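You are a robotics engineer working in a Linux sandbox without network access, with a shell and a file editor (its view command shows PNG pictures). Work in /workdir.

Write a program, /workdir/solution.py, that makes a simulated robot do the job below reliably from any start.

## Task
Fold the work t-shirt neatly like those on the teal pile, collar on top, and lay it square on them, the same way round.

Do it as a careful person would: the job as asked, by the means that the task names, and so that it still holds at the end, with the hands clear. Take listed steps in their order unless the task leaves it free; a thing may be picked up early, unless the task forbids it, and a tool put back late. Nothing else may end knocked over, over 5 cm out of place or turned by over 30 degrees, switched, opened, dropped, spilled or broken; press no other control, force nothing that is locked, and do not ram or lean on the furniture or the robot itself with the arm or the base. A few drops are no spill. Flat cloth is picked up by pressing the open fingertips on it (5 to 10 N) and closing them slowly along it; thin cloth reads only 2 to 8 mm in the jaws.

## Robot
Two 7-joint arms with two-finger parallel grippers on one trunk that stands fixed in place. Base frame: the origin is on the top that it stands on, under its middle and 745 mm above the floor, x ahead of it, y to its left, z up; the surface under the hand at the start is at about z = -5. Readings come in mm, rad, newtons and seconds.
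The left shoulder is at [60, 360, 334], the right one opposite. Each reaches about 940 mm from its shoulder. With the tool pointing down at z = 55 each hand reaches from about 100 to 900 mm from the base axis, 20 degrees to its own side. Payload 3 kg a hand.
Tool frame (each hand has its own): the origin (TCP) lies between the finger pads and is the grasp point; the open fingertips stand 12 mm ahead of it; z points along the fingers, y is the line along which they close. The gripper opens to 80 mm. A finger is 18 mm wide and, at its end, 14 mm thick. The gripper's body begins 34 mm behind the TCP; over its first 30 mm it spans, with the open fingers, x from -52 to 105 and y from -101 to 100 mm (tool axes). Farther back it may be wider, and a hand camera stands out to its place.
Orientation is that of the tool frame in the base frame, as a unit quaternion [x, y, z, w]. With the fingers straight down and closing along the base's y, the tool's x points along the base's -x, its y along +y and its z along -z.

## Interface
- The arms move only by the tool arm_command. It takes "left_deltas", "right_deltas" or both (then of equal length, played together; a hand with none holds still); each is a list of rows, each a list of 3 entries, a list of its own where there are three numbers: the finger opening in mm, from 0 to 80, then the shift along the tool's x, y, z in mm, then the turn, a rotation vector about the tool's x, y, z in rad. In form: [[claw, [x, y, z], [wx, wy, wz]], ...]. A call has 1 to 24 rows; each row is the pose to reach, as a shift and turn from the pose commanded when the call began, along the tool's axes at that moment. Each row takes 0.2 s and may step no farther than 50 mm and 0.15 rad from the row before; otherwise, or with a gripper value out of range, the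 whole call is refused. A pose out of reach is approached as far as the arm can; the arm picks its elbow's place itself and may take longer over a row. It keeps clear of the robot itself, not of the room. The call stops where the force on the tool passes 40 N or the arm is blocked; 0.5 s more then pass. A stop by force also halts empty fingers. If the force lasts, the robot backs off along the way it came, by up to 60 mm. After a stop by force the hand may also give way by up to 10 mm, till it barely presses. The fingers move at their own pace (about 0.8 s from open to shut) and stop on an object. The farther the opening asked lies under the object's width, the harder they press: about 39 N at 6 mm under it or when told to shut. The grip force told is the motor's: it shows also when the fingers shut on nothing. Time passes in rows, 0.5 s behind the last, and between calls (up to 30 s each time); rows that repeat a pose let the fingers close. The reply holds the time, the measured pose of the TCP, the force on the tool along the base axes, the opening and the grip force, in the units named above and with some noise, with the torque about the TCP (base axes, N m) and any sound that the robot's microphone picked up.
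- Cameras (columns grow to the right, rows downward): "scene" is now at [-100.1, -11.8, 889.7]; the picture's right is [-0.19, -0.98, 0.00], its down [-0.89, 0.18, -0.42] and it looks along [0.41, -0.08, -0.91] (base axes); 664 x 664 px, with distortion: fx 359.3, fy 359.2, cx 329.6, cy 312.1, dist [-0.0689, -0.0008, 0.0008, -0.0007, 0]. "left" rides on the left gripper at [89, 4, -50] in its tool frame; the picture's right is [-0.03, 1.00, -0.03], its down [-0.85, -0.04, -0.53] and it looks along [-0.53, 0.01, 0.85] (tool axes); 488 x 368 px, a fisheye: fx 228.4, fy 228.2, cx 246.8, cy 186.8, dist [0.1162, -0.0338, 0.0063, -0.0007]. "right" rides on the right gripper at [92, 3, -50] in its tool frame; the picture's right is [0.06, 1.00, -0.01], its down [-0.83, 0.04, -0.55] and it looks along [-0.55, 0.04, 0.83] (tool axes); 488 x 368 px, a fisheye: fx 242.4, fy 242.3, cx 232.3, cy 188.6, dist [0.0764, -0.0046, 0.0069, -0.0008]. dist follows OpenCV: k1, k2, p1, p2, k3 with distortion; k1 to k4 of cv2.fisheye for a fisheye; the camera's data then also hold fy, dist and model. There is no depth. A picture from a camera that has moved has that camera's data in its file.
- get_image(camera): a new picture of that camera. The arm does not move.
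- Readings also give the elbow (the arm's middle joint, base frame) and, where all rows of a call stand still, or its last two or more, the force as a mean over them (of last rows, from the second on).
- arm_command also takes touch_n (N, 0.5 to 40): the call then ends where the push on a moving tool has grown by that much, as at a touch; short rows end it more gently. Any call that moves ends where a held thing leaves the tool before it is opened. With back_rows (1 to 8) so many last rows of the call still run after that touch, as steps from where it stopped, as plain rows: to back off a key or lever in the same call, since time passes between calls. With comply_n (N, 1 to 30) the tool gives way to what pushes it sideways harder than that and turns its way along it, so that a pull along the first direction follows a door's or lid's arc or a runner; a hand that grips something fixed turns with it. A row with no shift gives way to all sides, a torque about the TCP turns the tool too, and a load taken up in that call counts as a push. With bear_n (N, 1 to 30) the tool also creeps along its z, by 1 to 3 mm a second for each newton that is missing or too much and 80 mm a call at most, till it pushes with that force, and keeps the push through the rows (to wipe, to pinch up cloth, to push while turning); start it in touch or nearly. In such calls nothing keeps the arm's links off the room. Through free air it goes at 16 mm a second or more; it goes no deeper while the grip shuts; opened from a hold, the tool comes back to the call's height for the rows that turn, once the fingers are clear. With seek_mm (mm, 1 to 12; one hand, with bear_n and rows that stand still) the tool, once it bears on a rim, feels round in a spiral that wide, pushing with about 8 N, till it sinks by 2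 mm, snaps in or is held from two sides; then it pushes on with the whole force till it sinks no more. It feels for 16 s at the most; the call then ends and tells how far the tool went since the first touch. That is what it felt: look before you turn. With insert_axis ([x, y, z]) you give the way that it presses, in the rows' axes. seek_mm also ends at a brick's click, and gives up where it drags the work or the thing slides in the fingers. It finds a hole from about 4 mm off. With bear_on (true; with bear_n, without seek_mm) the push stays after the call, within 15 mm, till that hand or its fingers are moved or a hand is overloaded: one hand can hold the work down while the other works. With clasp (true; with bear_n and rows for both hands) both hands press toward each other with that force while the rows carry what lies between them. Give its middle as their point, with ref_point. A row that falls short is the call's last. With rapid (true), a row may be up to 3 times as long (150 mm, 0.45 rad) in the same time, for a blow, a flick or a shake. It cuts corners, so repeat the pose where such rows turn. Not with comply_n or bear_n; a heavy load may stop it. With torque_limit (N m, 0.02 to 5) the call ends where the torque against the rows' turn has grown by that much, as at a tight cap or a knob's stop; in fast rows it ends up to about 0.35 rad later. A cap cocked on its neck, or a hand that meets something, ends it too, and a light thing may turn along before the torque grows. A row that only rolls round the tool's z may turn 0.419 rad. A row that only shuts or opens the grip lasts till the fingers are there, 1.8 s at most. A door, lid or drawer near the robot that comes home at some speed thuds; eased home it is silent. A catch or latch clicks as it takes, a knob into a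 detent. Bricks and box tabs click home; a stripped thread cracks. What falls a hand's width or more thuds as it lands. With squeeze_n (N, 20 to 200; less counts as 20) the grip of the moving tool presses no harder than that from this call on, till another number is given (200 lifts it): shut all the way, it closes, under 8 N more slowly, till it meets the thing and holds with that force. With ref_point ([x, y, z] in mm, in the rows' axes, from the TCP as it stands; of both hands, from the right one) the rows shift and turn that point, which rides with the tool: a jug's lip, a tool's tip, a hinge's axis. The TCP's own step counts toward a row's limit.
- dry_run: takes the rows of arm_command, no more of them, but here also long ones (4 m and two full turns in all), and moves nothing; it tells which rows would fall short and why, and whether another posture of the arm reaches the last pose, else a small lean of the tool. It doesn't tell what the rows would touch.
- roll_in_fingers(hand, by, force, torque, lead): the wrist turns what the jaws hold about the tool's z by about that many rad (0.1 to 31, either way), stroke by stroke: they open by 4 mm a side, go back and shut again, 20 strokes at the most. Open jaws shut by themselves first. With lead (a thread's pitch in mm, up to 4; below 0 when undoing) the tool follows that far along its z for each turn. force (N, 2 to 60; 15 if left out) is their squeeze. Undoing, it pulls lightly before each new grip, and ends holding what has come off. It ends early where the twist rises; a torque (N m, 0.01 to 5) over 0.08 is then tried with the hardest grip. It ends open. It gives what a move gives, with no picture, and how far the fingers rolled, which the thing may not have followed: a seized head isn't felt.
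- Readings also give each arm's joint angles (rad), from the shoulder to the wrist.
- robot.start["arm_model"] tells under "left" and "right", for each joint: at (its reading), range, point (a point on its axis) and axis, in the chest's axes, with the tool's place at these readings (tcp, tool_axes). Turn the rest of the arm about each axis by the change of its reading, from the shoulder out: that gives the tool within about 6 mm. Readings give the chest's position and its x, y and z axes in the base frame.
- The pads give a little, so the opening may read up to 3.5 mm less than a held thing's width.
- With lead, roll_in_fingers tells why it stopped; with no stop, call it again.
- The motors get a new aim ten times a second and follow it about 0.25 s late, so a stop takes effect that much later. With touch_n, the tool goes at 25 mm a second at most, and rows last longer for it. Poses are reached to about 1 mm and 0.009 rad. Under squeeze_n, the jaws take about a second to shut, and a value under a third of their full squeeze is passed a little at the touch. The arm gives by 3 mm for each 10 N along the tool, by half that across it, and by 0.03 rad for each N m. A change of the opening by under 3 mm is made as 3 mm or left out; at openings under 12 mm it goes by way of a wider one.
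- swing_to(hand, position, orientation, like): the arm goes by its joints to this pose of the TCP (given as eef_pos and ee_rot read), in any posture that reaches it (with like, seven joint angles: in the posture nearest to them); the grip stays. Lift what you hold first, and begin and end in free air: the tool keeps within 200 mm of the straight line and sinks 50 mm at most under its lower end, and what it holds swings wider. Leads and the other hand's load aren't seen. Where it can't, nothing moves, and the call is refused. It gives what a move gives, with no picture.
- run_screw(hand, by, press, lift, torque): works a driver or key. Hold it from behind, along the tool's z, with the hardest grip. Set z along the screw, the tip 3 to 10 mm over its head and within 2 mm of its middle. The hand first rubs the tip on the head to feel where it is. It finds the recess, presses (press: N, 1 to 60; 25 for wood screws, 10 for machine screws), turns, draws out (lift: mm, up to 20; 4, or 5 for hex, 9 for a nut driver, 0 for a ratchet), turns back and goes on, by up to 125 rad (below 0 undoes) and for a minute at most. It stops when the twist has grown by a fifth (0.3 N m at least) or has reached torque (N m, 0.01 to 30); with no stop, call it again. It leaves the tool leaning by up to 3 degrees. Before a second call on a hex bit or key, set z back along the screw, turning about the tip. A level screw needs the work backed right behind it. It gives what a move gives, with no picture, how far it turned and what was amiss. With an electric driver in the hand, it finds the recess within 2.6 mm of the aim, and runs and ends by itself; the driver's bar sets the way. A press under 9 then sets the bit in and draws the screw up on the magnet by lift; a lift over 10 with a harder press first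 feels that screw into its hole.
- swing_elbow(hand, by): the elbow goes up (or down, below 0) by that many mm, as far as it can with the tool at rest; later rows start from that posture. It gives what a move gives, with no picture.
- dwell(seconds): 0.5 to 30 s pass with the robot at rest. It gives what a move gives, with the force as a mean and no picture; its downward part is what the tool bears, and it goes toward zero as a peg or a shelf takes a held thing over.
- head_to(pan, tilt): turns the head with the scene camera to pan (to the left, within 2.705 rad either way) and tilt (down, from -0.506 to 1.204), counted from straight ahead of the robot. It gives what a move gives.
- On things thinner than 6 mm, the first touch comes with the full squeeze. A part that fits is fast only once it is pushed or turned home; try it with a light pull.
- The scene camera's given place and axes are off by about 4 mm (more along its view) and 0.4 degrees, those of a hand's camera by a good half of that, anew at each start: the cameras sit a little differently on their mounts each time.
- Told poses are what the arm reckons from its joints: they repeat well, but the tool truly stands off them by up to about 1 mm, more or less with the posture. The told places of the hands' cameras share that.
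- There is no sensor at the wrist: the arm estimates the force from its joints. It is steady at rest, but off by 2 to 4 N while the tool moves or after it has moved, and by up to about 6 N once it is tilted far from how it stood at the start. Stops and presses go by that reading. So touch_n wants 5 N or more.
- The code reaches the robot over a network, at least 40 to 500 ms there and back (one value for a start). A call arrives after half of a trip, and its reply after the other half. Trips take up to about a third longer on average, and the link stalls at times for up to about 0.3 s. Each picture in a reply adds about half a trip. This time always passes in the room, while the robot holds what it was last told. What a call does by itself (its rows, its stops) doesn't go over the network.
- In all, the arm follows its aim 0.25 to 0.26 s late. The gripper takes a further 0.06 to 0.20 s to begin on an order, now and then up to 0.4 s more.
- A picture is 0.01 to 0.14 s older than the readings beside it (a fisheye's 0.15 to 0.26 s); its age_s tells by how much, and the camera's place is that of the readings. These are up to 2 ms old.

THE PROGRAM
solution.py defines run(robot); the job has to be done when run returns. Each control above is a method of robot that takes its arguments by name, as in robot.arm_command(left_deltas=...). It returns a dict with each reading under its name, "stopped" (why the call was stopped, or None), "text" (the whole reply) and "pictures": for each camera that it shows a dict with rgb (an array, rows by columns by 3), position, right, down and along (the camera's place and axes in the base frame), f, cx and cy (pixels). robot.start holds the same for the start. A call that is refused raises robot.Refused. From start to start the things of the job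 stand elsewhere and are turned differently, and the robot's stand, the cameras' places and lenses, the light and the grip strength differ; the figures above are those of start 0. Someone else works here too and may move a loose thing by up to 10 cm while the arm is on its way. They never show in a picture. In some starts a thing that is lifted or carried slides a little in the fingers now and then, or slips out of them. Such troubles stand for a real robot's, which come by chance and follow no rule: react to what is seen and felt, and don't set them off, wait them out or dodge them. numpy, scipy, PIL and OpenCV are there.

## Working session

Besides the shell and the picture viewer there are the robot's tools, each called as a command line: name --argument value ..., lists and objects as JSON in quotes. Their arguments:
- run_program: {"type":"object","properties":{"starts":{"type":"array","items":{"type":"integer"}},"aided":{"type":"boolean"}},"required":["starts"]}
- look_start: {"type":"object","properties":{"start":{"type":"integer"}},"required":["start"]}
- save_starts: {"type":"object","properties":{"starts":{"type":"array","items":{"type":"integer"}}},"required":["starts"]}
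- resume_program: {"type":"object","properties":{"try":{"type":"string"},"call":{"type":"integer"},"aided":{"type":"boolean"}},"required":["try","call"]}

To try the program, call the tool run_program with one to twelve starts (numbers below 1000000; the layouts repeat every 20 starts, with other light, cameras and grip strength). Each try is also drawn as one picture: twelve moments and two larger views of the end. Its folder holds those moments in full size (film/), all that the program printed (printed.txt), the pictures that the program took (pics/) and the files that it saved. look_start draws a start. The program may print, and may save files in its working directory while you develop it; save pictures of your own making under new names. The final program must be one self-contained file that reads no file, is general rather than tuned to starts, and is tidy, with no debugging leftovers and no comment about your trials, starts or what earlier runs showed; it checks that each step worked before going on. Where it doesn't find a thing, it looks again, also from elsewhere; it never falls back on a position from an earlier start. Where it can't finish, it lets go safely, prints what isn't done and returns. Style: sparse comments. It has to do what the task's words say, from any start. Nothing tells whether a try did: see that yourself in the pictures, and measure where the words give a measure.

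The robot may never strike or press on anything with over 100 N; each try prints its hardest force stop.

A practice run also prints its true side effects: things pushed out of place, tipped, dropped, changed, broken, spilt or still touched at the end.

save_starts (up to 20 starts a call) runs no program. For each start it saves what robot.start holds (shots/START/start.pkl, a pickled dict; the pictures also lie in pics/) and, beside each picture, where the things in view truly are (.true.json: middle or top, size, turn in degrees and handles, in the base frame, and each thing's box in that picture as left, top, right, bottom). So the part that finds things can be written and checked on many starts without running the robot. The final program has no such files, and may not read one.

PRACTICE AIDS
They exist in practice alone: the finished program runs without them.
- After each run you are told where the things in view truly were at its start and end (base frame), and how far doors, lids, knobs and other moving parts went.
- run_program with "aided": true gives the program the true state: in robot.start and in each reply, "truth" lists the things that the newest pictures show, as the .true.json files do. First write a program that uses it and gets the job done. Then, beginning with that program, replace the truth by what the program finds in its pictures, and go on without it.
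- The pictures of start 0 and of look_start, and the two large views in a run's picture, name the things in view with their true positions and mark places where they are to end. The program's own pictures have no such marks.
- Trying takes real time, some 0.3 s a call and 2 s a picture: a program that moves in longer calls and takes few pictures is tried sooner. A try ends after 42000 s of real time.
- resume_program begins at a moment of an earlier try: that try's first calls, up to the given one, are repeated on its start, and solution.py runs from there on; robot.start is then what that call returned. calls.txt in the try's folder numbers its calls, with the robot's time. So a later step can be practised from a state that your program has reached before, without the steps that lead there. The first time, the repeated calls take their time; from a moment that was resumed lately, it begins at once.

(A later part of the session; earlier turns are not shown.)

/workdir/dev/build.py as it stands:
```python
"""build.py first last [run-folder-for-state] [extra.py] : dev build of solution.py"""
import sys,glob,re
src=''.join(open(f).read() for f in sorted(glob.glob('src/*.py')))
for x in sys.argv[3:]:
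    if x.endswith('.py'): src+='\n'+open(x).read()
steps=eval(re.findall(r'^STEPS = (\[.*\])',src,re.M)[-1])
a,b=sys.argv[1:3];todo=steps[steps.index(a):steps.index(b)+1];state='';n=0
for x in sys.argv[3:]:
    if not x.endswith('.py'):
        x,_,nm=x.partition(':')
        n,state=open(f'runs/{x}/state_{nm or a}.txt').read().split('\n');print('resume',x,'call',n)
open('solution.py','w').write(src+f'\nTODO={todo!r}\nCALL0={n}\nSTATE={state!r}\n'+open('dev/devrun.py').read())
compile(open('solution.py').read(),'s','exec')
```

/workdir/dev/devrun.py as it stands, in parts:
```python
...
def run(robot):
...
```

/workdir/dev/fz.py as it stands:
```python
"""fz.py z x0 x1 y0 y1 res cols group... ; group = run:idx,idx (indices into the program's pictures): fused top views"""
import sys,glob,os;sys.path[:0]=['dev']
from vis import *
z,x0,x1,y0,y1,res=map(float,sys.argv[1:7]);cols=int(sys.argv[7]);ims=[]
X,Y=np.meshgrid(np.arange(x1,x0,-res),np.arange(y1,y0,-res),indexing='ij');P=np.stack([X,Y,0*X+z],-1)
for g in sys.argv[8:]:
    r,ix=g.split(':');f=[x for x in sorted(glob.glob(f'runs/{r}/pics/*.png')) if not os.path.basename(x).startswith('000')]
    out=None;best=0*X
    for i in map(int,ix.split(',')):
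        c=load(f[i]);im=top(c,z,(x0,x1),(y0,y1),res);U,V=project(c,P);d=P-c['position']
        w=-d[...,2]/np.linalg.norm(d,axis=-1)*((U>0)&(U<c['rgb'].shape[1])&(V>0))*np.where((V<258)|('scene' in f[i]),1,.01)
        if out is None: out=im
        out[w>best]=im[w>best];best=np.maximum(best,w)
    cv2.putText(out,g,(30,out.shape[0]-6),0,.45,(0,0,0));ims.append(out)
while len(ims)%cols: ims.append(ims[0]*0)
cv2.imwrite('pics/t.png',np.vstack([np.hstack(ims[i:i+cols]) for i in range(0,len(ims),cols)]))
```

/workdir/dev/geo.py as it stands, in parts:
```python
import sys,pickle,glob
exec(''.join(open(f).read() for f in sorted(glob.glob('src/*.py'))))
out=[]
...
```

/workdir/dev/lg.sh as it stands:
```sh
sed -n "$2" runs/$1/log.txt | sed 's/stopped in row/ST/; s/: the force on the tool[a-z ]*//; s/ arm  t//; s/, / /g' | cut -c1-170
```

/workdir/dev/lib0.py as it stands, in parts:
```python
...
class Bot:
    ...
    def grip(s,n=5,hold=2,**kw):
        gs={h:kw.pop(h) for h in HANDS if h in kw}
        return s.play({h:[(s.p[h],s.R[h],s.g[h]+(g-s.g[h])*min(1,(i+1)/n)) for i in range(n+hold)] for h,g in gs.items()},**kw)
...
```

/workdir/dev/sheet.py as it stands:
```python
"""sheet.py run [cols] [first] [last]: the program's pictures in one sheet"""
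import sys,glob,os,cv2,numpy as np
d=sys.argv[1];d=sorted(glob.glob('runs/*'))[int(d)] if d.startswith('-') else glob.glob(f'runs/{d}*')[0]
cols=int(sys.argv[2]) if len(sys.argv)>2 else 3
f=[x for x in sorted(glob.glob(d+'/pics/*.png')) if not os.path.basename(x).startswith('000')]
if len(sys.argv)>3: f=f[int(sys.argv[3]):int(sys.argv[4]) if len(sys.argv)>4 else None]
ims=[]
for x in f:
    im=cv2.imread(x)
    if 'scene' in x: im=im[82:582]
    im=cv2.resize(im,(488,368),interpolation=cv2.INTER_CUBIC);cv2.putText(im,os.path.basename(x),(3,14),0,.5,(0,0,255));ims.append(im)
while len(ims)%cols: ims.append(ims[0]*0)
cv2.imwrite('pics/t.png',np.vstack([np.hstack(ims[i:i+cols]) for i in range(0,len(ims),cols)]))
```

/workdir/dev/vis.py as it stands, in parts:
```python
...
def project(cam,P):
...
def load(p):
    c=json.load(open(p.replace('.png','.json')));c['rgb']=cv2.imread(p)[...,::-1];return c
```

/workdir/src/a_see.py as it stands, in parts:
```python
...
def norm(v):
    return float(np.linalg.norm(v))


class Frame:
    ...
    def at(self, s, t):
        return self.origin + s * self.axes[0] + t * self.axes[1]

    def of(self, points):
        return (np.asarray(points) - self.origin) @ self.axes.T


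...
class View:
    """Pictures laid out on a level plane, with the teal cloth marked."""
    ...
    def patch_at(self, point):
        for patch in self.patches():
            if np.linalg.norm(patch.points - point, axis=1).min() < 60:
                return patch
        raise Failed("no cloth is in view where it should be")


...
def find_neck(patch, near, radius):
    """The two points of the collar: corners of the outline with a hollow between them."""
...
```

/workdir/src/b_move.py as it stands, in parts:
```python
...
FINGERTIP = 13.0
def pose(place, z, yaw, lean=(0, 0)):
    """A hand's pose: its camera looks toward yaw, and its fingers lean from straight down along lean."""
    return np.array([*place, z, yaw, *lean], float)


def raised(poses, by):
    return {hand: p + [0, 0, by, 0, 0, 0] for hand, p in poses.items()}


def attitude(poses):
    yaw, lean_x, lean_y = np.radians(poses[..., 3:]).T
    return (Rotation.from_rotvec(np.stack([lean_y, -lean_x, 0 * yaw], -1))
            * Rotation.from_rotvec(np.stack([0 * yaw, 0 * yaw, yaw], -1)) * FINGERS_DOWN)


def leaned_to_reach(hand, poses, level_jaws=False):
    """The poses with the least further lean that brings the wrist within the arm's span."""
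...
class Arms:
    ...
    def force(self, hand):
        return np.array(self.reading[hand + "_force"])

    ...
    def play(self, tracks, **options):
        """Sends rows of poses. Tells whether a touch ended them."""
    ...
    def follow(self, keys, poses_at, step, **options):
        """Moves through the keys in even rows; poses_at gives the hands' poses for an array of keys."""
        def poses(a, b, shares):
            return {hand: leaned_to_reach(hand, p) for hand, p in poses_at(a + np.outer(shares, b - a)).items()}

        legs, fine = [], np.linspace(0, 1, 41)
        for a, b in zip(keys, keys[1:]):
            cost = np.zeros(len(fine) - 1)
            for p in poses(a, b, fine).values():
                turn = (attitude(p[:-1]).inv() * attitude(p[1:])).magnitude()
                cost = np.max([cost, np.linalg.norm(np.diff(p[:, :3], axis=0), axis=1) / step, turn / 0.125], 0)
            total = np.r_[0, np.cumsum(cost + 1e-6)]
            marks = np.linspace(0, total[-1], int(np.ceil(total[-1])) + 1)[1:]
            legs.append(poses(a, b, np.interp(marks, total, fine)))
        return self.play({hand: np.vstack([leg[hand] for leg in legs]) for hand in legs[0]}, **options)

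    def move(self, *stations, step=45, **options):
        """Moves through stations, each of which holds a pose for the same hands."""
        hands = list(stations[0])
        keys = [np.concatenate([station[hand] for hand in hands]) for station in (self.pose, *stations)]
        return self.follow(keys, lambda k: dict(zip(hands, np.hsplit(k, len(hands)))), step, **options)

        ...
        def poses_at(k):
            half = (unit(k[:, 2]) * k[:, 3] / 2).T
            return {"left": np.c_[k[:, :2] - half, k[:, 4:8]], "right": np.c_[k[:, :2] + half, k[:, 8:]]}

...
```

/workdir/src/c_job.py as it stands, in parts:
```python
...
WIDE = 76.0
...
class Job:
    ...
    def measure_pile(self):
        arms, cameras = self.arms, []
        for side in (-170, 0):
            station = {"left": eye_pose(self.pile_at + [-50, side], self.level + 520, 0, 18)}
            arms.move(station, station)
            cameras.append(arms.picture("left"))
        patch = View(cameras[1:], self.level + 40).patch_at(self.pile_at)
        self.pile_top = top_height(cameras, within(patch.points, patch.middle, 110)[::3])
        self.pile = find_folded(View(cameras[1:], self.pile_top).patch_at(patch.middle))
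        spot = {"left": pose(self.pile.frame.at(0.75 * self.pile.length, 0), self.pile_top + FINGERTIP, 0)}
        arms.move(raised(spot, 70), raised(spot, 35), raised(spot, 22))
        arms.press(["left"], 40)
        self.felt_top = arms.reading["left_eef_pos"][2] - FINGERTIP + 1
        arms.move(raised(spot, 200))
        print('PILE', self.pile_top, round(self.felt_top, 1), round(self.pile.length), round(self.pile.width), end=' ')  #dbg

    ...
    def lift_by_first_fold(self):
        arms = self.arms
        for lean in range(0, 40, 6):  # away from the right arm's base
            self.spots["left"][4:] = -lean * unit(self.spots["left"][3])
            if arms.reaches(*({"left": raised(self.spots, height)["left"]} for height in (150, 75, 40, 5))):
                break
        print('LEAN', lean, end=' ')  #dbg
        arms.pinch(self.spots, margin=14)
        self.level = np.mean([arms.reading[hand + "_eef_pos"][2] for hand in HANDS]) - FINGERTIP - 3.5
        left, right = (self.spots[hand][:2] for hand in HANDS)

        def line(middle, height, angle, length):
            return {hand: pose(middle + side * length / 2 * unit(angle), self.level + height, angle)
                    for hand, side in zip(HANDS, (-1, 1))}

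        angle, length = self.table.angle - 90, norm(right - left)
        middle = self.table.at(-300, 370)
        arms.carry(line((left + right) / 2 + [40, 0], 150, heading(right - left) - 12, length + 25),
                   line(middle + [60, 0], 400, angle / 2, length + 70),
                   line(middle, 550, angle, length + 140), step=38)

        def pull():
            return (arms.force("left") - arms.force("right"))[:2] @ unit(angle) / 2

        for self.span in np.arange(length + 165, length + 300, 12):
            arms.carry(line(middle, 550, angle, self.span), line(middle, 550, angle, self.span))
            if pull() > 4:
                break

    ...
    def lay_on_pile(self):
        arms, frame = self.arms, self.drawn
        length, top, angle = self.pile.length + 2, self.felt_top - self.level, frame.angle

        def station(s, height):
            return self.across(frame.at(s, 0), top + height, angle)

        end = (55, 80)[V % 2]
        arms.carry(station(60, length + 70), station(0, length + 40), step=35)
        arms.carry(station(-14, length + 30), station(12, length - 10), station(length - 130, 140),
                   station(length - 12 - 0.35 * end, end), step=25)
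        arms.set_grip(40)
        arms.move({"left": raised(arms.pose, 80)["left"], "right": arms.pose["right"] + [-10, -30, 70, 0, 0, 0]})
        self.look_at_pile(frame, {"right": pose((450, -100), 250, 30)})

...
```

run_program --starts '[7,10,15,19,12]' --aided true

```text
start 7: the program ran to its end; ended at 110 s after 44 calls; force stops 0; side effects: none; picture: runs/024_start7/film.png
truly, at the start (base frame, mm): work t-shirt middle [378.0, -64.0, 6.0], its own corners (two of the hem, then the upper outer ends) [[650.0, -241.0, -3.0], [635.0, 221.0, 9.0], [232.0, 238.0, 10.0], [279.0, -430.0, 2.0]], the middle of its top edge [149.0, -107.0, -3.0], 72% lying open
truly, at the end (base frame, mm): work t-shirt middle [378.0, -64.0, 6.0], its own corners (two of the hem, then the upper outer ends) [[650.0, -241.0, -3.0], [635.0, 221.0, 9.0], [232.0, 238.0, 10.0], [279.0, -430.0, 2.0]], the middle of its top edge [149.0, -107.0, -3.0], 72% lying open; folded work t-shirt middle [419.0, 505.0, 25.0], turned 98.0 degrees; folded work t-shirt middle [414.0, 509.0, 5.0], turned 95.0 degrees
PILE 27.0 33.8 349 272 LEAN 0
DRAW [-31. -85.] DRAWN [-31. -85.] 0.0
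PINCH [(0.0, 16, 0), (0.0, 28, -1)] END 44 108.0 wall 71

start 10: the program ran to its end; ended at 99 s after 46 calls; force stops 0; side effects: none; picture: runs/024_start10/film.png
truly, at the start (base frame, mm): work t-shirt middle [402.0, -90.0, 4.0], its own corners (two of the hem, then the upper outer ends) [[706.0, -203.0, -5.0], [591.0, 245.0, 7.0], [194.0, 175.0, 7.0], [384.0, -468.0, 0.0]], the middle of its top edge [188.0, -181.0, -5.0], 72% lying open; folded work t-shirt middle [399.0, 467.0, 23.0], turned 104.0 degrees
truly, at the end (base frame, mm): work t-shirt middle [402.0, -90.0, 4.0], its own corners (two of the hem, then the upper outer ends) [[706.0, -203.0, -5.0], [591.0, 245.0, 7.0], [194.0, 175.0, 7.0], [384.0, -468.0, 0.0]], the middle of its top edge [188.0, -181.0, -5.0], 72% lying open; folded work t-shirt middle [399.0, 467.0, 23.0], turned 104.0 degrees; folded work t-shirt middle [394.0, 466.0, 3.0], turned 101.0 degrees
PILE 26.0 32.0 349 272 LEAN 12
DRAW [-23. -65.] DRAWN [-23. -65.] 0.0
PINCH [(0.0, 23, -1), (0.0, 22, 3)] END 46 98.7 wall 69

start 15: the program ran to its end; ended at 111 s after 48 calls; force stops 0; side effects: none; picture: runs/024_start15/film.png
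truly, at the start (base frame, mm): work t-shirt middle [426.0, 2.0, 4.0], its own corners (two of the hem, then the upper outer ends) [[728.0, -116.0, -4.0], [620.0, 334.0, 7.0], [222.0, 269.0, 8.0], [403.0, -376.0, 1.0]], the middle of its top edge [211.0, -86.0, -4.0], 72% lying open
truly, at the end (base frame, mm): work t-shirt middle [426.0, 2.0, 4.0], its own corners (two of the hem, then the upper outer ends) [[728.0, -116.0, -4.0], [620.0, 334.0, 7.0], [222.0, 269.0, 8.0], [403.0, -376.0, 1.0]], the middle of its top edge [211.0, -86.0, -4.0], 72% lying open; folded work t-shirt middle [319.0, 532.0, 24.0], turned 100.0 degrees; folded work t-shirt middle [311.0, 544.0, 3.0], turned 97.0 degrees
PILE 33.0 30.2 352 273 LEAN 30
DRAW [  0 -85] DRAWN [ -0. -85.] 0.0
PINCH [(0.0, 16, -1), (0.0, 8, 0)] END 48 110.0 wall 73

start 19: the program ran to its end; ended at 97 s after 44 calls; force stops 0; side effects: none; picture: runs/024_start19/film.png
truly, at the start (base frame, mm): work t-shirt middle [419.0, 41.0, 3.0], its own corners (two of the hem, then the upper outer ends) [[712.0, -97.0, -5.0], [635.0, 359.0, 6.0], [233.0, 321.0, 7.0], [370.0, -334.0, 0.0]], the middle of its top edge [198.0, -33.0, -5.0], 72% lying open; folded work t-shirt middle [407.0, 602.0, 23.0], turned 103.0 degrees; folded work t-shirt middle [402.0, 602.0, 2.0], turned 101.0 degrees
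truly, at the end (base frame, mm): work t-shirt middle [419.0, 41.0, 3.0], its own corners (two of the hem, then the upper outer ends) [[712.0, -97.0, -5.0], [635.0, 359.0, 6.0], [233.0, 321.0, 7.0], [370.0, -334.0, 0.0]], the middle of its top edge [198.0, -33.0, -5.0], 72% lying open; folded work t-shirt middle [407.0, 602.0, 23.0], turned 103.0 degrees; folded work t-shirt middle [402.0, 602.0, 2.0], turned 101.0 degrees
PILE 27.0 30.7 348 271 LEAN 0
DRAW [ -67. -185.] DRAWN [ -67. -185.] 0.0
PINCH [(0.0, 25, -1), (0.0, 24, 1)] END 44 97.2 wall 67

start 12: the program ran to its end; ended at 100 s after 44 calls; force stops 0; side effects: none; picture: runs/024_start12/film.png
truly, at the start (base frame, mm): work t-shirt middle [378.0, 4.0, 1.0], its own corners (two of the hem, then the upper outer ends) [[642.0, -183.0, -7.0], [647.0, 279.0, 4.0], [244.0, 313.0, 5.0], [264.0, -356.0, -2.0]], the middle of its top edge [148.0, -29.0, -7.0], 72% lying open; folded work t-shirt middle [525.0, 533.0, 21.0], turned 79.0 degrees; folded work t-shirt middle [523.0, 548.0, 0.0], turned 77.0 degrees
truly, at the end (base frame, mm): work t-shirt middle [378.0, 4.0, 1.0], its own corners (two of the hem, then the upper outer ends) [[642.0, -183.0, -7.0], [647.0, 279.0, 4.0], [244.0, 313.0, 5.0], [264.0, -356.0, -2.0]], the middle of its top edge [148.0, -29.0, -7.0], 72% lying open; folded work t-shirt middle [525.0, 533.0, 21.0], turned 79.0 degrees; folded work t-shirt middle [523.0, 548.0, 0.0], turned 77.0 degrees
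PILE 28.0 27.4 346 270 LEAN 0
DRAW [ -41. -115.] DRAWN [ -41. -115.] 0.0
PINCH [(0.0, 5, 3), (0.0, 8, 0)] END 44 99.6 wall 68
```

```bash
cd /workdir && grep -h dry runs/024_start15/log.txt runs/024_start10/log.txt runs/024_start7/log.txt | cut -c1-160; for s in 15 10 7; do tail -1 runs/024_start$s/state_air.txt | grep -o "'spots':{'left':[^)]*" | cut -c1-120; done; tail -1 runs/023_start15/state_lift_by_first_fold.txt | grep -o "'spots':{'left':[^)]*" | cut -c1-120
```

```text
13 dry left hand would fall short: row 1, 2, 3, 4 (row 1: the arm would meet the other arm; short by 110.0 mm and 0.227 rad; another posture of the arm reach
14 dry left hand would fall short: row 1, 2, 3, 4 (row 1: the arm would meet the other arm; short by 104.0 mm and 0.14 rad; another posture of the arm reache
15 dry left hand would fall short: row 1, 2, 3, 4 (row 1: the arm would meet the other arm; short by 98.0 mm and 0.07 rad; another posture of the arm reaches
16 dry left hand would fall short: row 1, 2 (row 1: the arm would meet the other arm; short by 86.0 mm and 0.035 rad; another posture of the arm reaches the 
17 dry left hand would fall short: row 1 (row 1: the arm would meet the other arm; short by 66.0 mm and 0.07 rad; another posture of the arm reaches the last
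18 dry every row is in reach
13 dry left hand would fall short: row 1, 2, 3, 4 (row 1: the arm would meet the other arm; short by 123.0 mm and 0.262 rad; no clear posture reaches the las
14 dry left hand would fall short: row 2, 3, 4 (row 2: the arm would meet the robot's body; short by 12.0 mm and 0.0 rad; no clear posture reaches the last p
15 dry every row is in reach
13 dry every row is in reach
'spots':{'left':np.array([264.1026622987259, -202.33734697786866, -2.0, 12.200468727380795, 0.0, 0.0]
'spots':{'left':np.array([246.08246196424847, -296.1403101017088, -2.0, 12.69958448959737, 0.0, 0.0]
'spots':{'left':np.array([178.04916496483065, -237.45206255711952, -2.0, 0.7848246029918897, 0.0, 0.0]
'spots':{'left':np.array([271.80094844435746, -210.9419204014149, -2.0, 12.200468727380795, -0.0, -0.0]
```

```bash
cd /workdir && python - <<'E'
s=open('src/c_job.py').read()
s=s.replace("""        for lean in range(0, 40, 6):  # away""","""        arms.move(raised(self.spots, 170))
        for lean in range(0, 40, 6):  # away""")
s=s.replace("for height in (150, 75, 40, 5))","for height in (120, 75, 40, 5))")
s=s.replace("""[2] - FINGERTIP + 1\n""","""[2] - FINGERTIP + 3\n""")
open('src/c_job.py','w').write(s)
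assert 'raised(self.spots, 170)' in s
E
python dev/build.py survey return_pile
```

```text
(no output)
```

run_program --starts '[7,10,15,19,12,5,8,0,14]' --aided true

```text
start 7: the program ran to its end; ended at 139 s after 59 calls; force stops 0; side effects: none; picture: runs/025_start7/film.png
truly, at the start (base frame, mm): work t-shirt middle [378.0, -64.0, 6.0], its own corners (two of the hem, then the upper outer ends) [[650.0, -241.0, -3.0], [635.0, 221.0, 9.0], [232.0, 238.0, 10.0], [279.0, -430.0, 2.0]], the middle of its top edge [149.0, -107.0, -3.0], 72% lying open
truly, at the end (base frame, mm): work t-shirt middle [439.0, 503.0, 50.0], its own corners (two of the hem, then the upper outer ends) [[338.0, 381.0, 46.0], [299.0, 531.0, 40.0], [375.0, 483.0, 40.0], [340.0, 471.0, 48.0]], the middle of its top edge [251.0, 484.0, 37.0], 30% lying open; folded work t-shirt middle [421.0, 494.0, 25.0], turned 101.0 degrees; folded work t-shirt middle [416.0, 493.0, 5.0], turned 98.0 degrees
PILE 28.0 34.2 348 271 LEAN 0 PINCH [(3.8, 32, 5), (3.8, 36, 6)] DRAW [-31. -85.] STRIP 681 [(-133, 129), (-134, 134), (-140, 143), (-150, 132)] neck 11.0 DRAWN [  -7. -101.] 2.8
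PINCH [(6.6, 30, 5), (6.1, 28, 7)] END 59 137.5 wall 804

start 10: the program ran to its end; ended at 10 s after 7 calls; force stops 1, the hardest at 44 N; side effects: staff pile is still touched; picture: runs/025_start10/film.png
truly, at the start (base frame, mm): work t-shirt middle [402.0, -90.0, 4.0], its own corners (two of the hem, then the upper outer ends) [[706.0, -203.0, -5.0], [591.0, 245.0, 7.0], [194.0, 175.0, 7.0], [384.0, -468.0, 0.0]], the middle of its top edge [188.0, -181.0, -5.0], 72% lying open; folded work t-shirt middle [399.0, 467.0, 23.0], turned 104.0 degrees
truly, at the end (base frame, mm): work t-shirt middle [402.0, -90.0, 4.0], its own corners (two of the hem, then the upper outer ends) [[706.0, -203.0, -5.0], [591.0, 245.0, 7.0], [194.0, 175.0, 7.0], [384.0, -468.0, 0.0]], the middle of its top edge [188.0, -181.0, -5.0], 72% lying open; folded work t-shirt middle [399.0, 467.0, 22.0], turned 104.0 degrees; folded work t-shirt middle [394.0, 466.0, 3.0], turned 101.0 degrees
  NOTE 7 stopped in row 10 (left hand): the force on the tool passed its limit at 44 N (the readings are from after the stop); th
AT [[483.0, 491.0, 43.0, 0.0, -0.0, -0.0]]
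EXC measure_pile stopped in row 10 (left hand): the force on the tool passed its limit at 44 N (the readings are from after the stop); the commanded pose is now the measured one
END 7 10.1 wall 9

start 15: the program ran to its end; ended at 12 s after 7 calls; force stops 1, the hardest at 40 N; side effects: staff pile is still touched; picture: runs/025_start15/film.png
truly, at the start (base frame, mm): work t-shirt middle [426.0, 2.0, 4.0], its own corners (two of the hem, then the upper outer ends) [[728.0, -116.0, -4.0], [620.0, 334.0, 7.0], [222.0, 269.0, 8.0], [403.0, -376.0, 1.0]], the middle of its top edge [211.0, -86.0, -4.0], 72% lying open
truly, at the end (base frame, mm): work t-shirt middle [426.0, 2.0, 4.0], its own corners (two of the hem, then the upper outer ends) [[728.0, -116.0, -4.0], [620.0, 334.0, 7.0], [222.0, 269.0, 8.0], [403.0, -376.0, 1.0]], the middle of its top edge [211.0, -86.0, -4.0], 72% lying open; folded work t-shirt middle [319.0, 532.0, 23.0], turned 100.0 degrees; folded work t-shirt middle [311.0, 544.0, 3.0], turned 97.0 degrees
  NOTE 7 stopped in row 14 (left hand): the force on the tool passed its limit at 40 N (the readings are from after the stop); th
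AT [[405.0, 550.0, 44.0, 0.0, -0.0, 0.0]]
EXC measure_pile stopped in row 14 (left hand): the force on the tool passed its limit at 40 N (the readings are from after the stop); the commanded pose is now the measured one
END 7 12.2 wall 10

start 19: the program ran to its end; ended at 104 s after 51 calls; force stops 0; side effects: staff pile was pushed out of place; staff tee is still touched; picture: runs/025_start19/film.png
truly, at the start (base frame, mm): work t-shirt middle [419.0, 41.0, 3.0], its own corners (two of the hem, then the upper outer ends) [[712.0, -97.0, -5.0], [635.0, 359.0, 6.0], [233.0, 321.0, 7.0], [370.0, -334.0, 0.0]], the middle of its top edge [198.0, -33.0, -5.0], 72% lying open; folded work t-shirt middle [407.0, 602.0, 23.0], turned 103.0 degrees; folded work t-shirt middle [402.0, 602.0, 2.0], turned 101.0 degrees
truly, at the end (base frame, mm): work t-shirt middle [390.0, 558.0, 274.0], its own corners (two of the hem, then the upper outer ends) [[379.0, 549.0, 127.0], [453.0, 547.0, 108.0], [397.0, 518.0, 198.0], [389.0, 557.0, 196.0]], the middle of its top edge [394.0, 616.0, 108.0], 8% lying open; folded work t-shirt middle [421.0, 401.0, 23.0], turned 117.0 degrees; folded work t-shirt middle [416.0, 410.0, 2.0], turned 114.0 degrees
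PILE 28.0 33.2 348 271 LEAN 0 PINCH [(4.6, 9, 4), (4.2, 31, 4)] DRAW [ -67. -185.] STRIP 651 [(-139, 118), (-134, 132), (-132, 134), (-137, 133)] neck -12.0 DRAWN [139. -42.] -95.1
PINCH [(7.4, 21, 4), (6.7, 16, 7)]   NOTE 49 right : row 24 (row 24: the arm would meet the other arm; short by 10.0 mm and 0.087 rad)
EXC lay_on_pile ^^^^^
  File "solution.py", line 653, in call
    s.n += 1; l = f(**kw)
                  ~^^^^^^
           ~~~~~~~~~~~~^^
Refused: row 2 steps farther than a row can; nothing moved

END 51 103.7 wall 689

start 12: the program ran to its end; ended at 101 s after 51 calls; force stops 0; side effects: staff pile was pushed out of place; staff tee is still touched; picture: runs/025_start12/film.png
truly, at the start (base frame, mm): work t-shirt middle [378.0, 4.0, 1.0], its own corners (two of the hem, then the upper outer ends) [[642.0, -183.0, -7.0], [647.0, 279.0, 4.0], [244.0, 313.0, 5.0], [264.0, -356.0, -2.0]], the middle of its top edge [148.0, -29.0, -7.0], 72% lying open; folded work t-shirt middle [525.0, 533.0, 21.0], turned 79.0 degrees; folded work t-shirt middle [523.0, 548.0, 0.0], turned 77.0 degrees
truly, at the end (base frame, mm): work t-shirt middle [507.0, 426.0, 50.0], its own corners (two of the hem, then the upper outer ends) [[404.0, 332.0, 42.0], [380.0, 502.0, 35.0], [454.0, 428.0, 51.0], [408.0, 430.0, 50.0]], the middle of its top edge [325.0, 442.0, 32.0], 28% lying open; folded work t-shirt middle [486.0, 424.0, 21.0], turned 87.0 degrees; folded work t-shirt middle [483.0, 431.0, 0.0], turned 84.0 degrees
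PILE 28.0 30.6 346 270 LEAN 0 PINCH [(3.9, 27, 4), (4.2, 27, 7)] DRAW [ -40. -110.] STRIP 675 [(-139, 122), (-134, 134), (-134, 140), (-140, 133)] neck -9.0 DRAWN [ -19. -140.] 8.1
PINCH [(7.3, 29, 5), (5.9, 27, 7)] EXC lay_on_pile ^^^^^
  File "solution.py", line 653, in call
    s.n += 1; l = f(**kw)
                  ~^^^^^^
           ~~~~~~~~~~~~^^
Refused: row 1 steps farther than a row can; nothing moved

END 51 100.8 wall 796

start 5: the program ran to its end; ended at 85 s after 42 calls; force stops 0; side effects: staff pile was pushed out of place; staff tee is still touched; picture: runs/025_start5/film.png
truly, at the start (base frame, mm): work t-shirt middle [425.0, -44.0, 9.0], its own corners (two of the hem, then the upper outer ends) [[667.0, -260.0, 1.0], [722.0, 200.0, 12.0], [326.0, 277.0, 13.0], [272.0, -390.0, 5.0]], the middle of its top edge [192.0, -52.0, 1.0], 72% lying open; folded work t-shirt middle [520.0, 510.0, 28.0], turned 90.0 degrees; folded work t-shirt middle [515.0, 509.0, 8.0], turned 88.0 degrees
truly, at the end (base frame, mm): work t-shirt middle [537.0, -142.0, 5.0], its own corners (two of the hem, then the upper outer ends) [[429.0, -484.0, 0.0], [540.0, -506.0, 0.0], [513.0, 0.0, 0.0], [615.0, 20.0, 4.0]], the middle of its top edge [592.0, 158.0, 1.0], 52% lying open
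PILE 35.0 38.4 347 271 LEAN 0 PINCH [(4.2, 35, 4), (3.8, 36, 6)] DRAW [ -45. -125.] STRIP 681 [(-127, 128), (-134, 134), (-138, 137), (-141, 142)] neck 6.0 DRAWN [ -25. -150.] 6.7
  NOTE 42 left : row 3 (row 3: the arm would meet the other arm; short by 3.0 mm and 0.0 rad)
AT [[594.0, -191.0, 17.0, -189.0, -4.0, 1.0]]
EXC lift_by_middle an arm cannot reach its place
END 42 85.3 wall 331

start 8: the program ran to its end; ended at 112 s after 49 calls; force stops 0; side effects: staff pile was pushed out of place; staff tee is still touched; picture: runs/025_start8/film.png
truly, at the start (base frame, mm): work t-shirt middle [375.0, -32.0, 2.0], its own corners (two of the hem, then the upper outer ends) [[650.0, -204.0, -6.0], [628.0, 258.0, 5.0], [224.0, 269.0, 6.0], [282.0, -398.0, -1.0]], the middle of its top edge [147.0, -78.0, -6.0], 72% lying open; folded work t-shirt middle [552.0, 496.0, 21.0], turned 85.0 degrees; folded work t-shirt middle [546.0, 503.0, 1.0], turned 82.0 degrees
truly, at the end (base frame, mm): work t-shirt middle [359.0, 362.0, 263.0], its own corners (two of the hem, then the upper outer ends) [[385.0, 310.0, 115.0], [395.0, 391.0, 117.0], [382.0, 379.0, 178.0], [345.0, 386.0, 184.0]], the middle of its top edge [390.0, 349.0, 85.0], 7% lying open; folded work t-shirt middle [524.0, 371.0, 21.0], turned 94.0 degrees
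PILE 24.0 31.0 349 272 LEAN 0 PINCH [(4.1, 22, 4), (5.2, 4, 6)] DRAW [ -43. -120.] STRIP 680 [(-139, 121), (-131, 130), (-135, 136), (-141, 140)] neck -11.0 DRAWN [ -15. -156.] 9.6
PINCH [(7.0, 15, 3), (8.5, 16, 6)] EXC lay_on_pile ^^^^
  File "solution.py", line 653, in call
    s.n += 1; l = f(**kw)
                  ~^^^^^^
           ~~~~~~~~~~~~^^
Refused: row 21 steps farther than a row can; nothing moved

END 49 111.2 wall 701

start 0: the program ran to its end; ended at 11 s after 7 calls; force stops 1, the hardest at 40 N; side effects: staff pile is still touched; picture: runs/025_start0/film.png
truly, at the start (base frame, mm): work t-shirt middle [350.0, -5.0, 6.0], its own corners (two of the hem, then the upper outer ends) [[630.0, -169.0, -3.0], [593.0, 292.0, 9.0], [189.0, 290.0, 9.0], [269.0, -375.0, 2.0]], the middle of its top edge [124.0, -59.0, -3.0], 72% lying open
truly, at the end (base frame, mm): work t-shirt middle [350.0, -5.0, 6.0], its own corners (two of the hem, then the upper outer ends) [[630.0, -169.0, -3.0], [593.0, 292.0, 9.0], [189.0, 290.0, 9.0], [269.0, -375.0, 2.0]], the middle of its top edge [124.0, -59.0, -3.0], 72% lying open; folded work t-shirt middle [416.0, 540.0, 24.0], turned 96.0 degrees; folded work t-shirt middle [411.0, 540.0, 4.0], turned 93.0 degrees
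  NOTE 7 stopped in row 9 (left hand): the force on the tool passed its limit at 40 N (the readings are from after the stop); the
AT [[501.0, 548.0, 45.0, -0.0, 0.0, 0.0]]
EXC measure_pile stopped in row 9 (left hand): the force on the tool passed its limit at 40 N (the readings are from after the stop); the commanded pose is now the measured one
END 7 11.1 wall 9

start 14: the program ran to its end; ended at 115 s after 51 calls; force stops 0; side effects: staff pile was pushed out of place; picture: runs/025_start14/film.png
truly, at the start (base frame, mm): work t-shirt middle [399.0, 30.0, 10.0], its own corners (two of the hem, then the upper outer ends) [[683.0, -124.0, 2.0], [632.0, 335.0, 13.0], [229.0, 320.0, 14.0], [329.0, -342.0, 7.0]], the middle of its top edge [174.0, -31.0, 2.0], 72% lying open
truly, at the end (base frame, mm): work t-shirt middle [395.0, 435.0, 54.0], its own corners (two of the hem, then the upper outer ends) [[298.0, 374.0, 43.0], [278.0, 453.0, 47.0], [310.0, 414.0, 45.0], [285.0, 419.0, 53.0]], the middle of its top edge [207.0, 375.0, 41.0], 29% lying open; folded work t-shirt middle [379.0, 428.0, 29.0], turned 104.0 degrees; folded work t-shirt middle [375.0, 431.0, 9.0], turned 102.0 degrees
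PILE 30.0 39.3 350 272 LEAN 0 PINCH [(5.0, 5, 6), (4.0, 20, 6)] DRAW [ -15. -160.] STRIP 671 [(-142, 120), (-136, 131), (-136, 134), (-140, 147)] neck -8.0 DRAWN [  -5. -160.] 3.1
PINCH [(6.8, 10, 7), (6.5, 16, 8)] EXC lay_on_pile ^^^^^
  File "solution.py", line 653, in call
    s.n += 1; l = f(**kw)
                  ~^^^^^^
           ~~~~~~~~~~~~^^
Refused: row 6 steps farther than a row can; nothing moved

END 51 114.2 wall 733
```

```bash
cd /workdir && cat > dev/stack.py <<'E'
import cv2,numpy as np,sys
a=[cv2.imread(f'pics/{n}.png') for n in sys.argv[1]];w=max(x.shape[1] for x in a)
cv2.imwrite('pics/t.png',np.vstack([np.pad(x,((0,0),(0,w-x.shape[1]),(0,0))) for x in a]))
E
ls runs/025_start7/pics | grep png | tr '\n' ' '; ls runs/025_start19/film runs/025_start8/film| tr '\n' ' '; sh dev/lg.sh 025_start19 '38,46p'
python dev/fz.py 8 270 730 -50 330 1.6 6 025_start7:5,6 025_start5:5,6 025_start8:5,6 025_start12:5,6 025_start14:5,6 025_start19:5,6 && cp pics/t.png pics/a.png && python dev/sheet.py 025_start7 3 10 13 && cp pics/t.png pics/b.png && python dev/stack.py ab
```

```text
000_left.png 000_right.png 000_scene.png 001_scene.png 003_left.png 006_left.png 014_left.png 015_right.png 040_left.png 041_right.png 050_left.png 062_left.png 064_right.png 072_left.png 079_left.png 080_right.png runs/025_start19/film: 00_0s.png 01_0s.png 02_16s.png 03_22s.png 04_35s.png 05_46s.png 06_61s.png 07_68s.png 08_79s.png 09_85s.png 10_101s.png 11_104s.png  runs/025_start8/film: 00_0s.png 01_9s.png 02_14s.png 03_26s.png 04_41s.png 05_51s.png 06_57s.png 07_71s.png 08_83s.png 09_96s.png 10_102s.png 11_112s.png 32 pic right
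[draw_pile @32 t55]
33 60.9  | l [421.4 695.3 204.0] F[-2.5 2.1 0.1] o76.6 g0.1 | r [532.8 -331.2 339.2] F[0.3 0.0 -1.3] o76.4 g0.0
34 63.3  | l [415.7 803.1 10.8] F[-2.5 1.5 2.6] o76.6 g0.0 | r [532.8 -331.3 339.2] F[0.5 -0.7 -1.3] o76.4 g0.1
35 67.9  | l [399.3 574.6 12.9] F[-3.5 2.4 3.7] o76.6 g0.4 | r [532.8 -331.2 339.2] F[0.5 -0.8 -1.3] o76.4 g0.0
36 69.6  | l [391.4 607.5 180.7] F[-4.1 0.9 1.1] o76.6 g0.1 | r [532.8 -331.3 339.1] F[0.6 0.1 0.3] o76.4 g0.1
37 73.4  | l [403.6 410.1 436.4] F[-1.0 0.4 -1.8] o76.6 g0.0 | r [532.8 -331.3 339.2] F[-0.2 0.1 0.3] o76.4 g0.0
38 pic left
[lift_by_middle @38 t73]
```

View /workdir/pics/t.png

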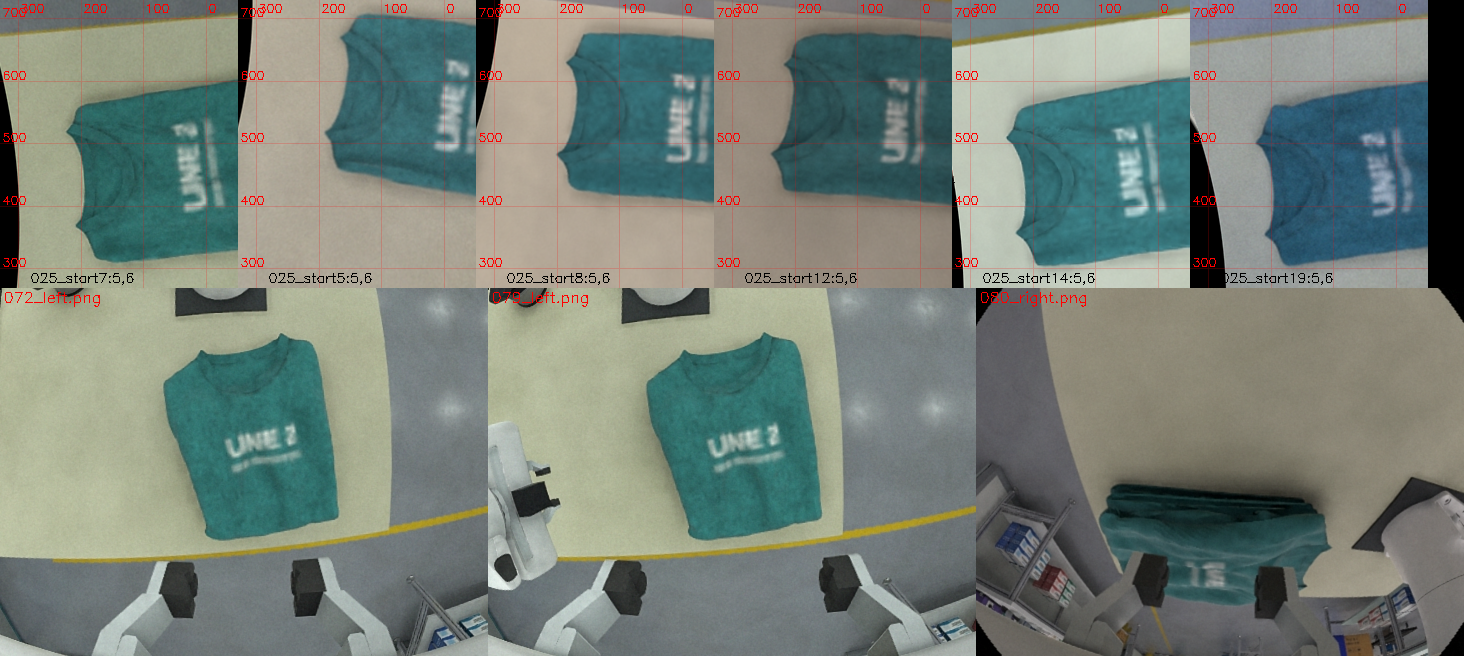

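```bash
cd /workdir && ls runs/025_start7 runs/025_start7/pics | grep -i true | head -3; cat > dev/ev.py <<'E'
"""ev.py cols run... : packet right after laying, in the drawn pile's frame (red: true box size, yellow: seen size)"""
import sys,glob,os;sys.path[:0]=['dev']
import vis
exec(''.join(open(f).read() for f in sorted(glob.glob('src/*.py'))))
ims=[];res=float(os.environ.get('RES',1.5))
runs=[r for a in sys.argv[2:] for r in sorted(glob.glob(f'runs/{a}'+('' if 'start' in a else '_*')),key=lambda r:int(r.split('start')[1]))]
for r in runs:
    if not os.path.exists(r+'/state_return_pile.txt'): continue
    n,d=open(r+'/state_return_pile.txt').read().split('\n');d=eval(d);F=d['drawn'];P=d['pile']
    pics=[l.split() for l in open(r+'/log.txt') if ' pic ' in l];k=max(i for i,l in enumerate(pics) if int(l[0])<=int(n) and l[2]=='left')
    f=[x for x in sorted(glob.glob(r+'/pics/*.png')) if not os.path.basename(x).startswith('000')][-len(pics):];c=vis.load(f[k]);z=d['level']+50
    S,T=np.meshgrid(np.arange(420,-60,-res),np.arange(190,-190,-res),indexing='ij');W=F.origin+S[...,None]*F.axes[0]+T[...,None]*F.axes[1]
    u,v,_=project(c,np.dstack([W,0*S+z]));im=cv2.remap(np.ascontiguousarray(c['rgb'][...,::-1]),u,v,cv2.INTER_CUBIC)
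    px=lambda s,t:(int((190-t)/res),int((420-s)/res));m=P.length/2
    cv2.rectangle(im,px(m+186,143),px(m-186,-143),(0,0,255),1)
    cv2.putText(im,r[5:],(3,12),0,.45,(0,0,0));ims.append(im)
    p=View([c],z).patch_at(F.at(m,0));s,t=F.of(p.outline).T
    try: nk=F.of(find_neck(p,F.origin,130)).round().astype(int).tolist()
    except Failed: nk=None
    print(r[5:],'tips',nk,'end',[round(s[abs(t-q)<8].max()) for q in (-100,0,100)],'sides',[(round(t[abs(s-q)<8].min()),round(t[abs(s-q)<8].max())) for q in (60,180,310)])
cols=int(sys.argv[1])
while len(ims)%cols: ims.append(ims[0]*0)
cv2.imwrite('pics/t.png',np.vstack([np.hstack(ims[i:i+cols]) for i in range(0,len(ims),cols)]))
E
python dev/ev.py 1 025_start7 && python - <<'E'
import cv2,numpy as np
a=cv2.imread('pics/t.png');h=a.shape[0]
b=[cv2.imread(f'runs/025_start19/film/{n}.png') for n in ('06_61s','07_68s')]+[cv2.imread('runs/025_start8/film/07_71s.png')]
print(b[0].shape);H=b[0].shape[0]
b=[cv2.resize(x[int(.2*H):int(.7*H),:H//2],(h,h)) for x in b]
cv2.imwrite('pics/t.png',np.hstack([a]+b))
E
```

```text
025_start7 tips [[-12, -59], [-10, 94]] end [358, 363, 361] sides [(-145, 148), (-136, 146), (-128, 143)]
(400, 640, 3)
```

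View /workdir/pics/t.png

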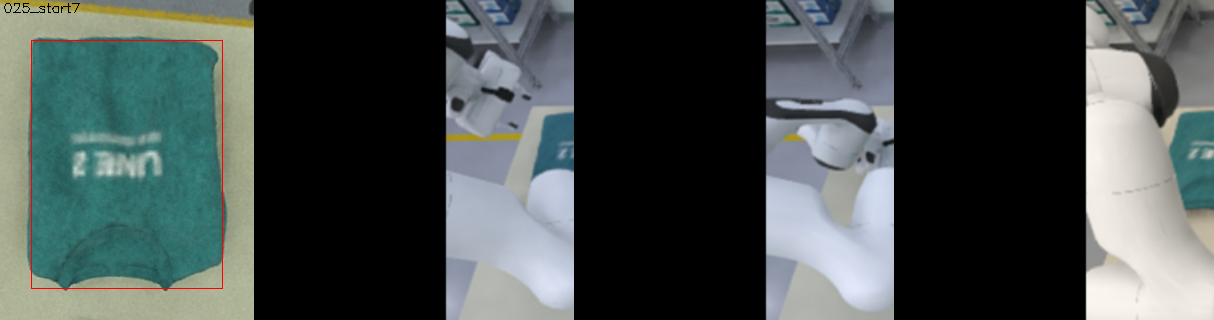

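```bash
cd /workdir && python - <<'E'
s=open('src/c_job.py').read()
a=s.index('        spot = {"left": pose(self.pile.frame.at(0.75');b=s.index("        print('PILE'")
s=s[:a]+s[b:].replace(" round(self.felt_top, 1),","",1)
s=s.replace("self.felt_top - self.level","self.pile_top + 5 - self.level")
open('src/c_job.py','w').write(s)
s=open('src/b_move.py').read()
a=s.index("        def poses(a, b, shares)");b=s.index("        return self.play({hand: np.vstack")
s=s[:a]+'''        legs = []
        for a, b in zip(keys, keys[1:]):
            fine = {hand: leaned_to_reach(hand, p) for hand, p in poses_at(np.linspace(a, b, 41)).items()}
            cost = np.full(41, 1e-6)
            for hand in fine:
                fine[hand] = p = np.vstack([legs[-1][hand][-1] if legs else self.pose[hand], fine[hand]])
                turn = (attitude(p[:-1]).inv() * attitude(p[1:])).magnitude()
                cost = np.max([cost, np.linalg.norm(np.diff(p[:, :3], axis=0), axis=1) / step, turn / 0.125], 0)
            total = np.r_[0, np.cumsum(cost)]
            marks = np.linspace(0, total[-1], int(np.ceil(total[-1])) + 1)[1:]
            legs.append({hand: np.transpose([np.interp(marks, total, values) for values in p.T])
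                         for hand, p in fine.items()})
'''+s[b:]
open('src/b_move.py','w').write(s)
E
cat > dev/x_push.py <<'E'
def push(self):
    arms,pile=self.arms,self.pile;frame=pile.frame;shift=np.array([-43.,-120]);side=-1
    self.level={8:-9,12:-10}[V]
    way = shift / abs(shift[1])
    contact = [pile.length / 2, 0] - (pile.width / 2 + 6) * way - [0, side * 15]
    def station(offset, height=0):
        return {"left": pose(frame.at(*contact + offset), self.level + 20 + height, frame.angle - side * 90, (38 if V==8 else 0) * side * frame.axes[1])}
    back = np.array([0, -side * 35]);arms.grip["left"] = WIDE
    arms.move(station(back, 170), station(back, 50), station(back, 15), station(back))
    for k in (0,.15,.3,.5,.7):
        arms.move(station(shift*k), step=12)
        r=arms.robot.get_image(camera='left')
        print(k,arms.force('left'),arms.reading['left_opening'],[(frame.of(t['centre'][:2]).round().tolist(),t['centre'][2],t['yaw'],t['tilt']) for t in r['truth'] if 'folded' in t['name']])
    arms.move(station(shift*.7+back,100))
Job.push=push
STEPS = ["survey", "measure_pile", "push"]
E
python dev/build.py survey push dev/x_push.py
```

```text
(no output)
```

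run_program --starts '[8,12]' --aided true

```text
start 8: the program ran to its end; ended at 23 s after 17 calls; force stops 0; side effects: staff pile was pushed out of place; picture: runs/026_start8/film.png
truly, at the start (base frame, mm): work t-shirt middle [375.0, -32.0, 2.0], its own corners (two of the hem, then the upper outer ends) [[650.0, -204.0, -6.0], [628.0, 258.0, 5.0], [224.0, 269.0, 6.0], [282.0, -398.0, -1.0]], the middle of its top edge [147.0, -78.0, -6.0], 72% lying open; folded work t-shirt middle [552.0, 496.0, 21.0], turned 85.0 degrees; folded work t-shirt middle [546.0, 503.0, 1.0], turned 82.0 degrees
truly, at the end (base frame, mm): work t-shirt middle [375.0, -32.0, 2.0], its own corners (two of the hem, then the upper outer ends) [[650.0, -204.0, -6.0], [628.0, 258.0, 5.0], [224.0, 269.0, 6.0], [282.0, -398.0, -1.0]], the middle of its top edge [147.0, -78.0, -6.0], 72% lying open; folded work t-shirt middle [529.0, 412.0, 21.0], turned 90.0 degrees; folded work t-shirt middle [525.0, 413.0, 1.0], turned 87.0 degrees
PILE 25.0 348 271 0 [ 1.5 -0.1  0.6] 76.0 [([167.0, 3.0], 1.0, 82.0, 0), ([174.0, -3.0], 21.0, 85.0, 0)]
0.15 [3.5 2.5 3.7] 75.7 [([167.0, -14.0], 1.0, 84.0, 0), ([171.0, -18.0], 21.0, 86.0, 0)]
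0.3 [4.  3.4 6.3] 76.0 [([165.0, -31.0], 1.0, 85.0, 0), ([169.0, -35.0], 21.0, 87.0, 0)]
0.5 [3.1 3.5 6.7] 76.1 [([159.0, -56.0], 1.0, 85.0, 0), ([164.0, -58.0], 21.0, 88.0, 0)]
0.7 [3.3 3.1 8.4] 76.2 [([156.0, -84.0], 1.0, 87.0, 0), ([160.0, -85.0], 21.0, 90.0, 0)]
END 17 22.6 wall 23

start 12: the program ran to its end; ended at 15 s after 17 calls; force stops 0; side effects: staff pile was pushed out of place; picture: runs/026_start12/film.png
truly, at the start (base frame, mm): work t-shirt middle [378.0, 4.0, 1.0], its own corners (two of the hem, then the upper outer ends) [[642.0, -183.0, -7.0], [647.0, 279.0, 4.0], [244.0, 313.0, 5.0], [264.0, -356.0, -2.0]], the middle of its top edge [148.0, -29.0, -7.0], 72% lying open; folded work t-shirt middle [525.0, 533.0, 21.0], turned 79.0 degrees; folded work t-shirt middle [523.0, 548.0, 0.0], turned 77.0 degrees
truly, at the end (base frame, mm): work t-shirt middle [378.0, 4.0, 1.0], its own corners (two of the hem, then the upper outer ends) [[642.0, -183.0, -7.0], [647.0, 279.0, 4.0], [244.0, 313.0, 5.0], [264.0, -356.0, -2.0]], the middle of its top edge [148.0, -29.0, -7.0], 72% lying open; folded work t-shirt middle [507.0, 452.0, 21.0], turned 82.0 degrees; folded work t-shirt middle [503.0, 464.0, 0.0], turned 79.0 degrees
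PILE 24.0 350 272 0 [ 0.6 -0.4  1.8] 75.9 [([169.0, 14.0], 0.0, 77.0, 0), ([174.0, -1.0], 21.0, 79.0, 0)]
0.15 [0.1 1.7 3. ] 76.2 [([168.0, -5.0], 0.0, 78.0, 0), ([173.0, -17.0], 21.0, 81.0, 0)]
0.3 [1.9 2.8 0.7] 75.9 [([167.0, -23.0], 0.0, 79.0, 0), ([174.0, -35.0], 21.0, 82.0, 0)]
0.5 [0.  1.3 1.1] 75.9 [([167.0, -49.0], 0.0, 79.0, 0), ([173.0, -60.0], 21.0, 82.0, 0)]
0.7 [1.4 0.6 1.8] 75.9 [([165.0, -72.0], 0.0, 79.0, 0), ([172.0, -83.0], 21.0, 82.0, 0)]
END 17 15.2 wall 17
```

```bash
cd /workdir && python - <<'E'
import cv2,glob,numpy as np,os
f=[x for x in sorted(glob.glob('runs/026_start8/pics/*left.png'))][-5:]
ims=[cv2.resize(cv2.imread(x)[150:368,80:420],None,fx=1.5,fy=1.5,interpolation=cv2.INTER_CUBIC) for x in (f[0],f[2],f[4])]
cv2.imwrite('pics/t.png',np.hstack(ims))
E
sh dev/lg.sh 026_start8 '9,20p' | cut -c1-80
```

```text
6 10.7  | l [621.1 682.9 11.0] F[0.5 -1.5 1.9] o76.0 g0.2 | r [594.8 -209.3 335.
7 13.0  | l [617.7 648.6 11.8] F[1.5 -0.1 0.6] o76.0 g0.0 | r [594.8 -209.3 335.
8 pic left
9 14.7  | l [609.3 632.0 12.9] F[3.5 2.5 3.7] o75.7 g0.1 | r [594.7 -209.4 335.8
10 pic left
11 16.5  | l [601.6 615.5 13.9] F[4.0 3.4 6.3] o76.0 g0.1 | r [594.7 -209.4 335.
12 pic left
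13 18.6  | l [591.4 592.6 14.6] F[3.1 3.5 6.7] o76.1 g0.0 | r [594.7 -209.4 335.
14 pic left
15 20.6  | l [580.4 569.3 14.2] F[3.3 3.1 8.4] o76.2 g0.1 | r [594.7 -209.3 335.
16 pic left
17 22.6  | l [582.5 602.1 111.1] F[1.2 -2.6 0.4] o76.0 g0.1 | r [594.8 -209.2 33
```

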